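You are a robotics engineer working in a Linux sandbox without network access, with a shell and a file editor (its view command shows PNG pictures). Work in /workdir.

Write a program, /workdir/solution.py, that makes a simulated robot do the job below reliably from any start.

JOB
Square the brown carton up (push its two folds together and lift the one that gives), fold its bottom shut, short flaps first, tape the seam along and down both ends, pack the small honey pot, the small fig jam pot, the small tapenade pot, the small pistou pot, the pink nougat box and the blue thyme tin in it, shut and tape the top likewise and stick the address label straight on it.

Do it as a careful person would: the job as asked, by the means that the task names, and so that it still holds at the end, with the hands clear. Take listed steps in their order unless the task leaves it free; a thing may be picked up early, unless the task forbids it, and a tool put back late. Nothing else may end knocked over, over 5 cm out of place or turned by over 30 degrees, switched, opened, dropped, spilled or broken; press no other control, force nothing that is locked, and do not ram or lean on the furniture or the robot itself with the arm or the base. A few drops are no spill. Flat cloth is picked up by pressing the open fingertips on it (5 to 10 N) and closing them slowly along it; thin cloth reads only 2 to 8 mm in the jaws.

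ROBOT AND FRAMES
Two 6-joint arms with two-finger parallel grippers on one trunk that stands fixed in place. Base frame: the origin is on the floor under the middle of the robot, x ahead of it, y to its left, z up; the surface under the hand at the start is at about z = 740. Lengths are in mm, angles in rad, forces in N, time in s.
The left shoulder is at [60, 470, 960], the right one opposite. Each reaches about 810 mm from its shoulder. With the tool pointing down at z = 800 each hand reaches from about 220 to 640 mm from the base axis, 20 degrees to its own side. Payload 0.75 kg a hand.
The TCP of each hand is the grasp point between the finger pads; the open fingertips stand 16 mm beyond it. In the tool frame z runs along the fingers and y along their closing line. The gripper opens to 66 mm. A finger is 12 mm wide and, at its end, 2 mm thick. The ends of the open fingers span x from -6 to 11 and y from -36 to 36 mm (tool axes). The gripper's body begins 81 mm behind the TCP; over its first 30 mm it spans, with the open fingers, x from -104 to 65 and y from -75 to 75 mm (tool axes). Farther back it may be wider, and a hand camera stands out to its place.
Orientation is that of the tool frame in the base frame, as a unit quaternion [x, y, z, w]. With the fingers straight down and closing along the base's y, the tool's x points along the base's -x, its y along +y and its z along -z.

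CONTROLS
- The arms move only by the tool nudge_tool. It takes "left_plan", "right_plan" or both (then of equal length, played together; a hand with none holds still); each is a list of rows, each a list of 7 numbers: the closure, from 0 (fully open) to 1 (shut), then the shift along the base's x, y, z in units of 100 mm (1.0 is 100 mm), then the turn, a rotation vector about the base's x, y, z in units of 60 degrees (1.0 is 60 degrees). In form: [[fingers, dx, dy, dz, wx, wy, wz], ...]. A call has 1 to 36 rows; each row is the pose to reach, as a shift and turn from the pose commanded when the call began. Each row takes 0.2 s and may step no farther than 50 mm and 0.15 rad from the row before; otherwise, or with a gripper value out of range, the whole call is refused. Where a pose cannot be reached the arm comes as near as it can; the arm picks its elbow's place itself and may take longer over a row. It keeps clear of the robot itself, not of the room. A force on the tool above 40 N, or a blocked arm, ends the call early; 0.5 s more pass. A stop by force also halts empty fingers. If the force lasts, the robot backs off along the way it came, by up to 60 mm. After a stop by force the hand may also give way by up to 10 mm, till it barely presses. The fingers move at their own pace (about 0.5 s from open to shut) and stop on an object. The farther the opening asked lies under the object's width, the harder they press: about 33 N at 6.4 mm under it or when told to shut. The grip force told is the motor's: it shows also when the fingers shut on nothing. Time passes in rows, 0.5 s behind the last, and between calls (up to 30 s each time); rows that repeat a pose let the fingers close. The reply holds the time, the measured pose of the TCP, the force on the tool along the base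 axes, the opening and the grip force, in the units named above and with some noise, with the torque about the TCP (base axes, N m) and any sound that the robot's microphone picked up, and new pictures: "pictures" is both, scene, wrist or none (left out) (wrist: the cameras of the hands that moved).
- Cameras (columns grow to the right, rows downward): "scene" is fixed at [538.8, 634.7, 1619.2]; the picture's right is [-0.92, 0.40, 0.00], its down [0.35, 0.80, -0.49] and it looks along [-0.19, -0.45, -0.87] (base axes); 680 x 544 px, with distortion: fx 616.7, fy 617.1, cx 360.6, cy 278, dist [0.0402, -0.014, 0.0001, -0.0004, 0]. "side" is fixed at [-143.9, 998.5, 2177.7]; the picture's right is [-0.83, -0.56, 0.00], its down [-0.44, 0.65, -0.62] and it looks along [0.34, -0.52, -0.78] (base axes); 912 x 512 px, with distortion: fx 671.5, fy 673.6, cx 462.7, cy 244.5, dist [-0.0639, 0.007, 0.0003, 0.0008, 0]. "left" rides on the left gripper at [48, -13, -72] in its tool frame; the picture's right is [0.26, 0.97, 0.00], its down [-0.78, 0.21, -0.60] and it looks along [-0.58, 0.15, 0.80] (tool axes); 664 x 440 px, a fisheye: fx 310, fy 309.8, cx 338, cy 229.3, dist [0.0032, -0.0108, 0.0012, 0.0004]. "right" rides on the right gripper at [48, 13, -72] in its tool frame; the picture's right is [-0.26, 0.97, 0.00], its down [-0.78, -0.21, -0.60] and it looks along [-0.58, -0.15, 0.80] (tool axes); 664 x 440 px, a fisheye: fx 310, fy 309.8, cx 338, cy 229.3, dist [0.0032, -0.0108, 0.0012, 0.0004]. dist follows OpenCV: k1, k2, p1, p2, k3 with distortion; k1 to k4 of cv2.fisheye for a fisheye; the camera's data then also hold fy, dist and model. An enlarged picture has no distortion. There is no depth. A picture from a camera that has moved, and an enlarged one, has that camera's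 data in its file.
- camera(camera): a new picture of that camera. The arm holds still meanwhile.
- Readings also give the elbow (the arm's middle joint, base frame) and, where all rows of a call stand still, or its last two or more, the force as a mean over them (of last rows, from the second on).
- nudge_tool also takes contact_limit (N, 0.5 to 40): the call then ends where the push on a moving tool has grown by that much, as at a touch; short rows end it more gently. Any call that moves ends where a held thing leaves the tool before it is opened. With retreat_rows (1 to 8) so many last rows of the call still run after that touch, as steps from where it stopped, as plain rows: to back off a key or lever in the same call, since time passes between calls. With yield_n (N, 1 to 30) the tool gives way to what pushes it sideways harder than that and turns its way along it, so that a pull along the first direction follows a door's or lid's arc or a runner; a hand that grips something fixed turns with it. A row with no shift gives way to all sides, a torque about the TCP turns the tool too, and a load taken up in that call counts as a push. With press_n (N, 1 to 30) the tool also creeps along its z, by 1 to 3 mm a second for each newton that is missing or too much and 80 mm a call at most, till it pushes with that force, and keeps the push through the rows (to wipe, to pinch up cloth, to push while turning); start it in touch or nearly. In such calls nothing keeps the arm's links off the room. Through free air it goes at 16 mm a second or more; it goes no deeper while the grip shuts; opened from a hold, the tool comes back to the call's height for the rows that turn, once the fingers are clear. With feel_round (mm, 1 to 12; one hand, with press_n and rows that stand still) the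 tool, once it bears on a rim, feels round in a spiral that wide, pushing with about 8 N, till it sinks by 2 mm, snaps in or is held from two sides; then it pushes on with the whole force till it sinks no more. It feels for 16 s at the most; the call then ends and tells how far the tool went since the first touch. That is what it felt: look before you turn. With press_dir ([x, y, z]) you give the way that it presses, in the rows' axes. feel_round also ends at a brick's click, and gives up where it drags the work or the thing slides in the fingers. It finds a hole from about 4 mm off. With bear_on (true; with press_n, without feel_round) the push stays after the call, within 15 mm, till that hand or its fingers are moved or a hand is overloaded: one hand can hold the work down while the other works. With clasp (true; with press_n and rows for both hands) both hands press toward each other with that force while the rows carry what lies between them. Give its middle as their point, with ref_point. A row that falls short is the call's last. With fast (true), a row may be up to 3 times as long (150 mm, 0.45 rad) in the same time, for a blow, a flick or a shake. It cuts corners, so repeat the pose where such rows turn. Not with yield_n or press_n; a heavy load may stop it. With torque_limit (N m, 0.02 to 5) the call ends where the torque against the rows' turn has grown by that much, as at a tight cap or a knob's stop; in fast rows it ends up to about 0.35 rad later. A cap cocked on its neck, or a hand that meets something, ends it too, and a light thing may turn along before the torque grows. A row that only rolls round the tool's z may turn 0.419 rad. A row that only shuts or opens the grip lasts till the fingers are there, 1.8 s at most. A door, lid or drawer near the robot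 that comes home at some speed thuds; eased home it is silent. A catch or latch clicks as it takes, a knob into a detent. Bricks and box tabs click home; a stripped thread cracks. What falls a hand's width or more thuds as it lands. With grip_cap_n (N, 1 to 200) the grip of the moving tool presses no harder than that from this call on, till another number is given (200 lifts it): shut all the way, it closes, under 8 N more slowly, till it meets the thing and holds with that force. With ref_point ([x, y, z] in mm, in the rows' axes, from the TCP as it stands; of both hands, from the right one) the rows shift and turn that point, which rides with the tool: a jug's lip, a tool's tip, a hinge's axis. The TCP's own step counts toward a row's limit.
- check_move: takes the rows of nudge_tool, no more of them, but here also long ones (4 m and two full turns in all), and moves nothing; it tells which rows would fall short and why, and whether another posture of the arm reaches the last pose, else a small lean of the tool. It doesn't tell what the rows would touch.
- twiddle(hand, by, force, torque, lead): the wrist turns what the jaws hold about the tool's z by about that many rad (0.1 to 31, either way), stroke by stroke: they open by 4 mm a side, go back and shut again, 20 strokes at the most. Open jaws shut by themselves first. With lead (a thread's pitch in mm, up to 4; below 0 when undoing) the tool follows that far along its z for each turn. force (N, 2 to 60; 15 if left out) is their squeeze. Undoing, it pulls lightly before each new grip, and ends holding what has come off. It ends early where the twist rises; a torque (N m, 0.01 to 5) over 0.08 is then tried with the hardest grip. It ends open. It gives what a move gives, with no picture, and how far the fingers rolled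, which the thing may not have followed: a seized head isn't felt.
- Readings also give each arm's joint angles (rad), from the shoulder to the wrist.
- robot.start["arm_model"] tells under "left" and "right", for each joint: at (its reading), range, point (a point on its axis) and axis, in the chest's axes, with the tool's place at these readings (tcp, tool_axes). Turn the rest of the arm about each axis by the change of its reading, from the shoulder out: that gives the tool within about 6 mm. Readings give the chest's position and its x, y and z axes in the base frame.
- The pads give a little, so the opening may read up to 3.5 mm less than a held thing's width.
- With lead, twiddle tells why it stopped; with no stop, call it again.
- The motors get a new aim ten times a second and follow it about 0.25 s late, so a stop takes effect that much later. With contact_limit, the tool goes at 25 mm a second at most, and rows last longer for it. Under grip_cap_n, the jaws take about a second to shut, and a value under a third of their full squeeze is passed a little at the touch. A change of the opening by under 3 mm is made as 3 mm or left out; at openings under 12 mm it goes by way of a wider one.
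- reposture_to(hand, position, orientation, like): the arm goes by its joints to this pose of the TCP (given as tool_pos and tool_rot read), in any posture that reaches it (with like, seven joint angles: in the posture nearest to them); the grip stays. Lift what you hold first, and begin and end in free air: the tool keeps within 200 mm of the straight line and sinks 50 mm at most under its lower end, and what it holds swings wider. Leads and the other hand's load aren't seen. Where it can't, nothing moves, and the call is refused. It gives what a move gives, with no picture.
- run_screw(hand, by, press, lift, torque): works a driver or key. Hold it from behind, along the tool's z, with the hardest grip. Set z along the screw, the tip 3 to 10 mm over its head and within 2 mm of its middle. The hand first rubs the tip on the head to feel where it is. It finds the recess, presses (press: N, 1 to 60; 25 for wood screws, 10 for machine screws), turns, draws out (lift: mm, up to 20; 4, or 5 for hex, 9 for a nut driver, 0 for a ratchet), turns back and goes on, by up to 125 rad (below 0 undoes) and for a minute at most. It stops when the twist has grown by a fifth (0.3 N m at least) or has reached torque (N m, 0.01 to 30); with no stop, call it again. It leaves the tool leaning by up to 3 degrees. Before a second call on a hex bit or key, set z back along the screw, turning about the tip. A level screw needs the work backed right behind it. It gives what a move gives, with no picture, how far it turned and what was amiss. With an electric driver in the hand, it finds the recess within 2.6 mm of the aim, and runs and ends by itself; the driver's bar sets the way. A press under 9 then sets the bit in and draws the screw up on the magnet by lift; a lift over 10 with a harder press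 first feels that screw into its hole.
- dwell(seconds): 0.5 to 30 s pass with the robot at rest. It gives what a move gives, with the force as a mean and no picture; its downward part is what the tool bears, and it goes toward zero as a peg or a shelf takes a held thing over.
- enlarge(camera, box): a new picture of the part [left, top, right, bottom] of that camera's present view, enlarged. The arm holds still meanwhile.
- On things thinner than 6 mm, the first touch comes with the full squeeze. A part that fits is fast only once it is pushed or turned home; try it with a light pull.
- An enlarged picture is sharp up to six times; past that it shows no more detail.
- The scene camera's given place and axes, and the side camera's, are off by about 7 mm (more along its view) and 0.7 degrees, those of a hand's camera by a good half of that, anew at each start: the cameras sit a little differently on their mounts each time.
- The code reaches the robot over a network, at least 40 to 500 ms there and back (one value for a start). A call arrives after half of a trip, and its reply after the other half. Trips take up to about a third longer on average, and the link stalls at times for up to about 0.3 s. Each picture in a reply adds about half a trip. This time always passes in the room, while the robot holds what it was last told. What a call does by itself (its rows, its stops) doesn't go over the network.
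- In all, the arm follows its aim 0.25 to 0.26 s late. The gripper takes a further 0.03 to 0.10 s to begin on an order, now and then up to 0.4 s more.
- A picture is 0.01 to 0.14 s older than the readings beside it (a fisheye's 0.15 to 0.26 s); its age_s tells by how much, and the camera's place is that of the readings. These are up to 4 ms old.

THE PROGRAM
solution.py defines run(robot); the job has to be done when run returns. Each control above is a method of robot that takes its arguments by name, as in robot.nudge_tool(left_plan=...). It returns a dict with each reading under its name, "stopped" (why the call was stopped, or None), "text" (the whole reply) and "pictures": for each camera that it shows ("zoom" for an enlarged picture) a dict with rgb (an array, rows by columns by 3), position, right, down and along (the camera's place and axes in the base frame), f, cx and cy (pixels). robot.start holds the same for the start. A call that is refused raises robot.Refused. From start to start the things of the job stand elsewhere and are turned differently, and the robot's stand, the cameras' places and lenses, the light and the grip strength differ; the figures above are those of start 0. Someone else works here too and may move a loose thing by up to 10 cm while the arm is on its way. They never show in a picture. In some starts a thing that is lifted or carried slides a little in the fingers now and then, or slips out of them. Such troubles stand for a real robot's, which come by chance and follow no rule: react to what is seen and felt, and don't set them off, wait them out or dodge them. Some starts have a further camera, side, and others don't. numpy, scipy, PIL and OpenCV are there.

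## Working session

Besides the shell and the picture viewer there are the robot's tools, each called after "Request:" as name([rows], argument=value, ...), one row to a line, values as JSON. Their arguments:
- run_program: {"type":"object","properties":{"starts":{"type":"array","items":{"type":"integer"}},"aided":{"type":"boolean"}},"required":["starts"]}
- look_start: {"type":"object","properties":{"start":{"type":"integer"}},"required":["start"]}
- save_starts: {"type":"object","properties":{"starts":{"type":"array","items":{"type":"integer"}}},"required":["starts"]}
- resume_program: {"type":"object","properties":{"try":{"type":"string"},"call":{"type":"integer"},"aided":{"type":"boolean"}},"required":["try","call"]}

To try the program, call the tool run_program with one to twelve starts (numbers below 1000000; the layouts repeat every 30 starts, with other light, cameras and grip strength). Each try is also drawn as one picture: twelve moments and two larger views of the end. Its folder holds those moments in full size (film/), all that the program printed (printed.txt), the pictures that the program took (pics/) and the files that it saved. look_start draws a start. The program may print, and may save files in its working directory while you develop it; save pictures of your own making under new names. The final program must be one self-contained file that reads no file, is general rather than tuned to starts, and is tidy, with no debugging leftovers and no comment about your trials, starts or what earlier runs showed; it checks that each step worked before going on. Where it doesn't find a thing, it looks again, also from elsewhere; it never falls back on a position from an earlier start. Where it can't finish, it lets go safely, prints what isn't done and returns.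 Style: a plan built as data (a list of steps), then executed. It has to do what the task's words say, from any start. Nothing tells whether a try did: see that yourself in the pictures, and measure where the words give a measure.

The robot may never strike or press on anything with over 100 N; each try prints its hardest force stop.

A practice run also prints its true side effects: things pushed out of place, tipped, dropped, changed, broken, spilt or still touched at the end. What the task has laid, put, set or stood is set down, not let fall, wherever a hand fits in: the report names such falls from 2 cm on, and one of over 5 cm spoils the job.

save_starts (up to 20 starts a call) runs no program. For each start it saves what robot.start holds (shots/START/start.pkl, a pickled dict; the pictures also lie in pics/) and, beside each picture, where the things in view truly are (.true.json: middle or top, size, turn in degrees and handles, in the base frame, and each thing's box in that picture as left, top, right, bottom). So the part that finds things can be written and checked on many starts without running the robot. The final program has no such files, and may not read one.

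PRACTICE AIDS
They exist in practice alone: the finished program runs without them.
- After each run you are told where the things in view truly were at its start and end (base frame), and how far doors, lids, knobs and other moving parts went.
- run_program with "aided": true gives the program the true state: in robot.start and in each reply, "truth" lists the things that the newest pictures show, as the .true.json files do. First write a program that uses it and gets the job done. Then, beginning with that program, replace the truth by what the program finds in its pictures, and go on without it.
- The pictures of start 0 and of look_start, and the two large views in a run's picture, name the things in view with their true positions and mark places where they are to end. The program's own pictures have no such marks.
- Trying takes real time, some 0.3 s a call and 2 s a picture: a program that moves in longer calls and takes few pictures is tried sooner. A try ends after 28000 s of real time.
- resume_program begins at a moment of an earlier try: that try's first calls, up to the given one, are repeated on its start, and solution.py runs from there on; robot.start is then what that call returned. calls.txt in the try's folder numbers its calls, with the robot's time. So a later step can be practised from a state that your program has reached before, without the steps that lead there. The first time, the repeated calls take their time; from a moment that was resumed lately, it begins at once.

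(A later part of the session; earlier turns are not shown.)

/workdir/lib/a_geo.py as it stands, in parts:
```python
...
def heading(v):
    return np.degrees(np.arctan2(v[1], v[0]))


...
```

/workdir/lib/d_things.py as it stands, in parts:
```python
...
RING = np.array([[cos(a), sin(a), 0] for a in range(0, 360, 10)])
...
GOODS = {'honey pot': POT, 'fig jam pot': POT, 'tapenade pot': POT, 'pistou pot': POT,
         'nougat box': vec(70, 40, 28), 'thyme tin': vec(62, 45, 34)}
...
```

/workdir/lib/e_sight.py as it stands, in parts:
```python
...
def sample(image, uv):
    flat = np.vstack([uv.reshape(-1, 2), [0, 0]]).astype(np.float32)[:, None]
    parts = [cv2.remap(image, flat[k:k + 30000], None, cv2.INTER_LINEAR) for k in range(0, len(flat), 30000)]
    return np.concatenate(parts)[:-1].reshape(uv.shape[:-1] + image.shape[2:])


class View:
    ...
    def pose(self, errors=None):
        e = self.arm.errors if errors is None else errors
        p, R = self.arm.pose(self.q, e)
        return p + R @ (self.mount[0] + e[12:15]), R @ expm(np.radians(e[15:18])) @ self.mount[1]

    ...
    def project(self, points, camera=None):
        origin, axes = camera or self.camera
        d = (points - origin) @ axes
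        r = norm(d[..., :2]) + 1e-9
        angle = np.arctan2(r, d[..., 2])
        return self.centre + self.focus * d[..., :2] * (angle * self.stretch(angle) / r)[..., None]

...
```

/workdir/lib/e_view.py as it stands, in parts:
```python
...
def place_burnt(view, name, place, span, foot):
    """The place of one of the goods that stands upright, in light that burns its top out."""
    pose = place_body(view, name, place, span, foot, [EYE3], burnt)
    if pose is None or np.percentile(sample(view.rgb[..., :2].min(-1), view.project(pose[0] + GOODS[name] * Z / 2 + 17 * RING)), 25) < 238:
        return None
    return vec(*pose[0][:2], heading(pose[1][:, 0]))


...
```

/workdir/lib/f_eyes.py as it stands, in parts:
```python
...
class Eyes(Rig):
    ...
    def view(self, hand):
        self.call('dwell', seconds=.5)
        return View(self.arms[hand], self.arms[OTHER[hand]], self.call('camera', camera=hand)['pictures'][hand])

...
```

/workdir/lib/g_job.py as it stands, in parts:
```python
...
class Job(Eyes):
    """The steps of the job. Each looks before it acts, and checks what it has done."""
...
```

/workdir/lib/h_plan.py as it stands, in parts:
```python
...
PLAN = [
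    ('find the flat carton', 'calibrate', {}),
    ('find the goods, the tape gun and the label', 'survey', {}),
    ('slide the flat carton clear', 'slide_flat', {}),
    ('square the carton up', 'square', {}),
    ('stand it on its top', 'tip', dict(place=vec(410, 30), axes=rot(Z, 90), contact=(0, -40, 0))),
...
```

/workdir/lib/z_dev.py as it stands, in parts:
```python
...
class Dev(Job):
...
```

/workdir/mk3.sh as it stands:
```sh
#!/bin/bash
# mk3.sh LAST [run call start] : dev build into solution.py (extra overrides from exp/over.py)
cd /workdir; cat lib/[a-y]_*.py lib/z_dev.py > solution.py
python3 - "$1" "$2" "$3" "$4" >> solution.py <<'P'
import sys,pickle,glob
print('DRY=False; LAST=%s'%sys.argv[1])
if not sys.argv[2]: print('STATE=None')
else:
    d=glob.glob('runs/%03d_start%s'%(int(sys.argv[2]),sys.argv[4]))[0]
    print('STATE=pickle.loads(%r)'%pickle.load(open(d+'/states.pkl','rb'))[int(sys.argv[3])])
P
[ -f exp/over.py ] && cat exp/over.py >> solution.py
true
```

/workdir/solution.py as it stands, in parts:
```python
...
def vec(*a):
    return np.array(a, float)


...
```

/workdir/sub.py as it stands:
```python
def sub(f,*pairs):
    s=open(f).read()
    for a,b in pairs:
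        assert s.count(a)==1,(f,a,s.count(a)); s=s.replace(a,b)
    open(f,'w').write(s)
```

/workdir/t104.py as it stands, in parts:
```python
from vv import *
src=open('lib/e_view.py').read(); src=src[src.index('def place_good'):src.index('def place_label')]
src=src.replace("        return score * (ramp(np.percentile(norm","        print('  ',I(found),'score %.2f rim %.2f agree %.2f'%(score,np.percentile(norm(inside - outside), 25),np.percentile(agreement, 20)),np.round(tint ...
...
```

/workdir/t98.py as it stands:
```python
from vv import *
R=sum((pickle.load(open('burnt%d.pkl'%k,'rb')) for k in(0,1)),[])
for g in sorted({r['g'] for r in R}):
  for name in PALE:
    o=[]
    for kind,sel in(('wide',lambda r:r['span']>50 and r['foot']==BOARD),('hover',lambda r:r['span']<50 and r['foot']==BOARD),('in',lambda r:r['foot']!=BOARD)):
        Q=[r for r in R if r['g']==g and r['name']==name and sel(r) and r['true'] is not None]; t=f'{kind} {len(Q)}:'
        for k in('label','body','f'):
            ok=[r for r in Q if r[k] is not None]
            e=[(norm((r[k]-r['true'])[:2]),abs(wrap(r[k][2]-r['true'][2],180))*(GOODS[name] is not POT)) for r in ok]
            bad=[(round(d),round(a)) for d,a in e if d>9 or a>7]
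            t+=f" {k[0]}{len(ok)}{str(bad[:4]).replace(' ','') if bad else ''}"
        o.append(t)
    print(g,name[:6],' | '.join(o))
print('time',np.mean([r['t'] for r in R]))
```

```bash
cd /workdir; export OMP_NUM_THREADS=1; python3 - <<'P'
from sub import sub
sub('lib/e_view.py',("""    if pose is None or np.percentile(sample(view.rgb[..., :2].min(-1), view.project(pose[0] + GOODS[name] * Z / 2 + 17 * RING)), 25) < 238:
        return None
    return vec(*pose[0][:2], heading(pose[1][:, 0]))
""","""    if pose is None:
        return None
    top = sample(view.rgb[..., :2].min(-1), view.project(pose[0] + GOODS[name] * Z / 2 + 18 * RING))
    return vec(*pose[0][:2], heading(pose[1][:, 0])) if np.median(top) > (240 if span > 50 else 225) else None
"""))
P
(python3 t97.py 0 & python3 t97.py 1; wait); python3 t98.py
```

```text
1 honey  wide 45: l45 b0 f45 | hover 19: l19 b0 f19 | in 19: l19 b0 f19
1 nougat wide 62: l53 b4 f57 | hover 22: l20 b0 f20 | in 20: l19 b0 f19
1.01 honey  wide 37: l0 b26[(10,0),(9,0),(9,0),(9,0)] f26[(10,0),(9,0),(9,0),(9,0)] | hover 0: l0 b0 f0 | in 0: l0 b0 f0
1.01 nougat wide 37: l0 b29[(11,2),(11,4),(11,1),(11,3)] f29[(11,2),(11,4),(11,1),(11,3)] | hover 0: l0 b0 f0 | in 0: l0 b0 f0
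1.5 honey  wide 45: l26 b13[(81,0)] f39[(81,0)] | hover 19: l14 b3 f17 | in 19: l19 b0 f19
1.5 nougat wide 62: l1 b38 f39 | hover 22: l1 b19[(20,90)] f20[(20,90)] | in 20: l5 b13 f18
time 0.997328347925629
```

```bash
cd /workdir; export OMP_NUM_THREADS=1; python3 - <<'P'
from sub import sub
sub('lib/e_view.py',("np.median(top) > (240 if span > 50 else 225)","(top > 238).mean() > (.75 if span > 50 else .3)"))
P
(python3 t97.py 0 & python3 t97.py 1; wait); python3 t98.py; ./mk3.sh 99; time python3 dry3.py 0 4 7 13 19 24 2>&1 | cut -c1-250 | tail -30
```

```text
1 honey  wide 45: l45 b0 f45 | hover 19: l19 b0 f19 | in 19: l19 b0 f19
1 nougat wide 62: l53 b3 f56 | hover 22: l20 b0 f20 | in 20: l19 b0 f19
1.01 honey  wide 37: l0 b26[(10,0),(9,0),(9,0),(9,0)] f26[(10,0),(9,0),(9,0),(9,0)] | hover 0: l0 b0 f0 | in 0: l0 b0 f0
1.01 nougat wide 37: l0 b29[(11,2),(11,4),(11,1),(11,3)] f29[(11,2),(11,4),(11,1),(11,3)] | hover 0: l0 b0 f0 | in 0: l0 b0 f0
1.5 honey  wide 45: l26 b12 f38 | hover 19: l14 b3 f17 | in 19: l19 b0 f19
1.5 nougat wide 62: l1 b35 f36 | hover 22: l1 b19[(20,90)] f20[(20,90)] | in 20: l5 b13 f18
time 1.0073169384683882
sim 960 s, cpu 26 s
3 l honey pot 1 24:7 #34 
8 r feeder 1 24:-1 #130 
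9 r card 6 0:-1 4:-1 7:-1 13:-1 19:-1 #136 
13 l honey pot 1 24:6 #206 
13 r feeder 1 7:8 #204 
15 l tapenade pot 1 4:6 #230 
19 l board 6 0:2 19:2 4:2 7:2 13:2 #311 
20 l board 6 0:8 19:8 4:8 7:8 13:8 #332 
23 l LIMIT 6 0:0 19:0 4:0 7:0 13:0 #360 [[33,47,41,17,81,32],[33,47,48,17,75,30]]
26 r feeder 1 24:-1 #423 
27 r card 6 0:-6 19:-6 4:-6 7:-6 13:-6 #431 
29 r feeder 6 0:-1 19:-1 4:-1 7:-1 13:-1 #482 
real	1m18.853s
user	2m33.064s
sys	0m0.435s
```

```bash
cd /workdir; export OMP_NUM_THREADS=1; sed -n 1,135p lib/g_job.py
```

```text
# ---------------------------------------------------------------- the work

SQUARED_Y = -14  # where the carton stands once it is squared
GUN_ROLL = [(0, 0, 0), (8, 3, 0), (16, 6, 0), (30, 10, -3), (45, 15, -6), (60, 22, -10), (70, 30, -14)]  # from lying to held
GUN_CREEP = vec(8, 0, 0)  # how far the gun works its way out of the grip while taping
LANDING, TOP_END = 91, 93  # how far from the seam's middle the roller comes down on it and leaves it
LEG_START, LEG_END, LEG_PRESS = 25, 53, 5.6  # the roller's way on an end wall, below its height on the seam, and its push
TURNING_PITCHES = [(41, -49), (-49, 41), (41, 41), (-49, -49), (20, 20), (0, 0), (-25, -25)]  # of a hand that takes a thing up and sets it down
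LABEL_ASIDE = 38  # from the seam to the label's middle


class Job(Eyes):
    """The steps of the job. Each looks before it acts, and checks what it has done."""

    level = 0  # how much higher than expected the right hand has felt the flat carton
    holding = False  # whether the left hand lies on the carton's flaps
    labelled = False  # whether the label has been brought to the carton
    gun_home, stowed = None, True  # where the tape gun belongs, and whether it has been left there
    nod = slid = 0  # how far the tape gun has turned and slid in the grip
    veer = 0  # how far its roller has been seen to veer aside on the far end
    sway = drift = 0  # how far the carton's top has swayed aside on the open flaps below, and how much of that along the seam
    doubted = None  # a place at which one of the goods was not made out from close by

    def attempt(self, title, method, args):
        """Do a step. If it fails, take the hands back, look at the carton again and try anew. Tells whether it worked."""
        for again in range(5):
            try:
                if again:
                    self.recover()
                getattr(self, method)(**args)
                return True
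            except Trouble as trouble:
                print(f'Could not {title}: {trouble}.')
        return False

    def recover(self):
        free = ['right'] if self.holding else HANDS
        for h in free:
            self.withdraw(h)
        if self.carton and not self.holding:
            self.see_carton('left')

    def give_up(self):
        """Put the tape gun down if it is held, and take the hands away."""
        acts = [(self.put_gun, ())] * (self.arms['right'].load is not None) + [(self.withdraw, (h,)) for h in HANDS] + [(self.park, (HANDS,))]
        for act, args in acts:
            try:
                act(*args)
            except Trouble as trouble:
                print(f'While letting go: {trouble}.')

    def park(self, hands):
        for h in hands:
            self.travel(h, tip_at(vec(340, 340 * SIDE[h], 980), DOWN, 0))

    def pinch_flap(self, hand, pose):
        """Slide the half-open fingers over a flap's edge and shut them on it."""
        self.go(**{hand: (*pose[:2], .5)}, step=16)
        self.go(**{hand: (*pose[:2], 1)}, hold=2)
        if not 1 < self.arms[hand].gap < 6:
            raise Trouble(f'the {hand} hand missed the flap')

    # ------------------------------------------------------------ squaring

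    def squaring(self, place, along, angle, press=0, bend=0, off=(0, 0), up=(0, 0)):
        """Both hands at the folds of the carton, which lay flat at this place and is open by an angle. The right one presses
        toward the wall's foot and bends the creases; the left one holds against it and slides the carton toward the table's middle."""
        origin, axes = frame(place)
        slide = (SQUARED_Y - place[1]) * np.interp(angle, (20, 60), (0, 1))
        force = press * vec(0, cos(angle), -sin(angle)) + bend * vec(0, sin(angle), cos(angle))
        against = force[1] - .4 * force[2] * np.interp(angle, (15, 25, 60, 70, 86), (0, 1, 1, 0, -.5))
        left = vec(along, LONG + CARD * sin(angle) + off[0] + slide, 2.5 + up[0])
        right = vec(along, slide - LONG - 2 * WIDE * cos(angle) - off[1], CARD - .4 + 2 * WIDE * sin(angle) + up[1] + self.level)
        tilts = np.interp(angle, (30, 60, 84), (17, 22, 28)), np.interp(angle, (10, 45, 87, 112), (14, 35, 40, 32))
        return {'left': tip_at(origin + axes @ left, axes @ rot(X, -tilts[0]) @ aim(-Z, -Y), 1, (9, 0, 16), axes @ (-max(against, 0) * Y)),
                'right': tip_at(origin + axes @ right, axes @ rot(X, tilts[1]) @ DOWN, 0, (0, -33, 16), axes @ force)}

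    def squaring_ease(self, place, along):
        way = [self.squaring(place, along, 2, off=(7, 7))] + [self.squaring(place, along, a) for a in (12, 20, 32, 50, 86)]
        rim = box_skin(flat_boxes(place)[0], 15)
        room = min(box_distance(rim, b).min() for b in self.obstacles(but=('table', 'carton')))
        return sum(self.ease(h, [w[h] for w in way], ['carton']) for h in HANDS) - max(0, .4 - room / 40) ** 2

    def slide_flat(self):
        """Slide the flat carton, by two fingertips on it, to where the hands get at both its folds."""
        options = [(vec(x, y, 0), along) for x in (360, 380, 400) for y in range(50, 160, 10) for along in (0, -25)]
        goal, self.along = max(options, key=lambda o: self.squaring_ease(*o) - abs(o[0] - (405, 90, 0)).sum() / 5000 + o[1] / 5000)
        for _ in range(4):
            place = self.see_flat()
            if (abs(place - goal) < (10, 6, 2.5)).all():
                return

            def tips(t, up=0, force=0):
                out = {}
                for h, y in (('left', 20), ('right', -220)):
                    a, b, p = (origin + axes @ vec(0, y, 12 + up) for origin, axes in map(frame, (place, goal, place + t * (goal - place))))
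                    out[h] = tip_at(p, rot(X, -8 * SIDE[h]) @ DOWN, 1, force=force * (.4 * (t > 0) * (b - a) / max(norm(b - a), 5) - Z))
                return out

            for h in HANDS:
                self.travel(h, tips(0, 70)[h], tips(1)[h])
            self.go(**tips(0), step=15)
            self.go(**tips(0, 0, 9))
            self.level = np.clip(self.lag('right')[2], -2.5, 2.5)
            self.go(**{h: [tips(t, 0, 9)[h] for t in (.02, .25, .5, .75, 1)] for h in HANDS}, step=8)
            self.go(**{h: [tips(1)[h], tips(1, 70)[h]] for h in HANDS}, step=15)
            self.flat, self.things['carton'] = goal, flat_boxes(goal)
        raise Trouble('the flat carton does not slide into place')

    def square(self):
        """Push the two folds together, lift the right one, and bend the walls on past square so that they stay."""
        def hands(*state, **more):
            return self.squaring(self.flat, self.along, *state, **more)

        def opening(*angles):
            way = [hands(a, np.interp(a, (60, 86, 95, 102, 112, 125), (16, 25, 25, 15, 8, 3)), .089 * min(a, 62) + cos(a)) for a in angles]
            return {h: [w[h] for w in way] for h in HANDS}

        def in_folds():
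            return sum(norm(self.lag(h)[1:]) for h in HANDS) < 10

        for h in HANDS:
            self.travel(h, hands(2, off=(7, 7), up=(60, 60))[h], *opening(12, 50, 86, 135)[h])
        self.go(**hands(2, off=(7, 7), up=(6, 5)), step=12)
        self.settle(*HANDS)
        self.go(**hands(2, off=(7, 7)), step=3)
        self.go(**hands(2), step=3)
        self.go(**hands(2, 16), hold=1)
        caught = in_folds()
        if caught:
            self.go(**opening(7), step=3, hold=1)
            self.go(**opening(12, 20, 30), step=6)
        if not in_folds():
            back = [hands(a) for a in (30, 20, 10) if caught] + [hands(4), hands(4, off=(8, 8)), hands(4, off=(8, 8), up=(60, 60))]
```

```bash
cd /workdir; export OMP_NUM_THREADS=1; cat > exp/over.py <<'P'
_e=Job.ease
def ease(s,hand,way,*a):
    e=_e(s,hand,way,*a)
    if len(way)==2 and PLAN[s.step][1]=='pack': open('/tmp/ease.txt','a').write(f'{SN} {s.step} {e:.3f}\n')
    return e
Dev.ease=ease
P
rm -f /tmp/ease.txt; ./mk3.sh 21; rm exp/over.py; python3 dry3.py $(seq 0 29) 2>&1 | cut -c1-200 | tail -12; sort -k3 -n /tmp/ease.txt | head -5; wc -l /tmp/ease.txt
```

```text
9 r card 30 6:-36 0:-1 1:-1 2:-1 3:-1 #133 
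10 r card 1 6:-5 #173 
13 l fig jam pot 1 23:3 #205 
13 l honey pot 1 24:6 #206 
13 r feeder 4 10:0 12:2 16:5 7:8 #203 
14 r feeder 2 10:1 12:5 #216 
15 l LIMIT 1 28:-3 #231 [[29,12,128,-12,18,-139],[29,19,129,-20,11,-131]]
15 l fig jam pot 1 1:8 #229 
15 l tapenade pot 2 4:6 21:7 #230 
19 l LIMIT 2 25:-1 14:-1 #311 [[23,8,136,9,21,107],[23,16,137,15,13,101]]
19 l board 30 1:2 12:2 26:2 0:2 2:2 #310 
20 l board 30 1:8 12:8 26:8 0:8 2:8 #331 
4 15 -0.068
21 15 -0.054
28 15 -0.052
1 15 -0.041
5 15 -0.039
180 /tmp/ease.txt
```

```bash
cd /workdir; cp -r lib old/lib116; cat lib/[a-y]_*.py > solution.py; cp solution.py old/solution116.py; python3 -c "import ast;ast.parse(open('solution.py').read())"; wc solution.py
```

```text
  2126  14816 112125 solution.py
```

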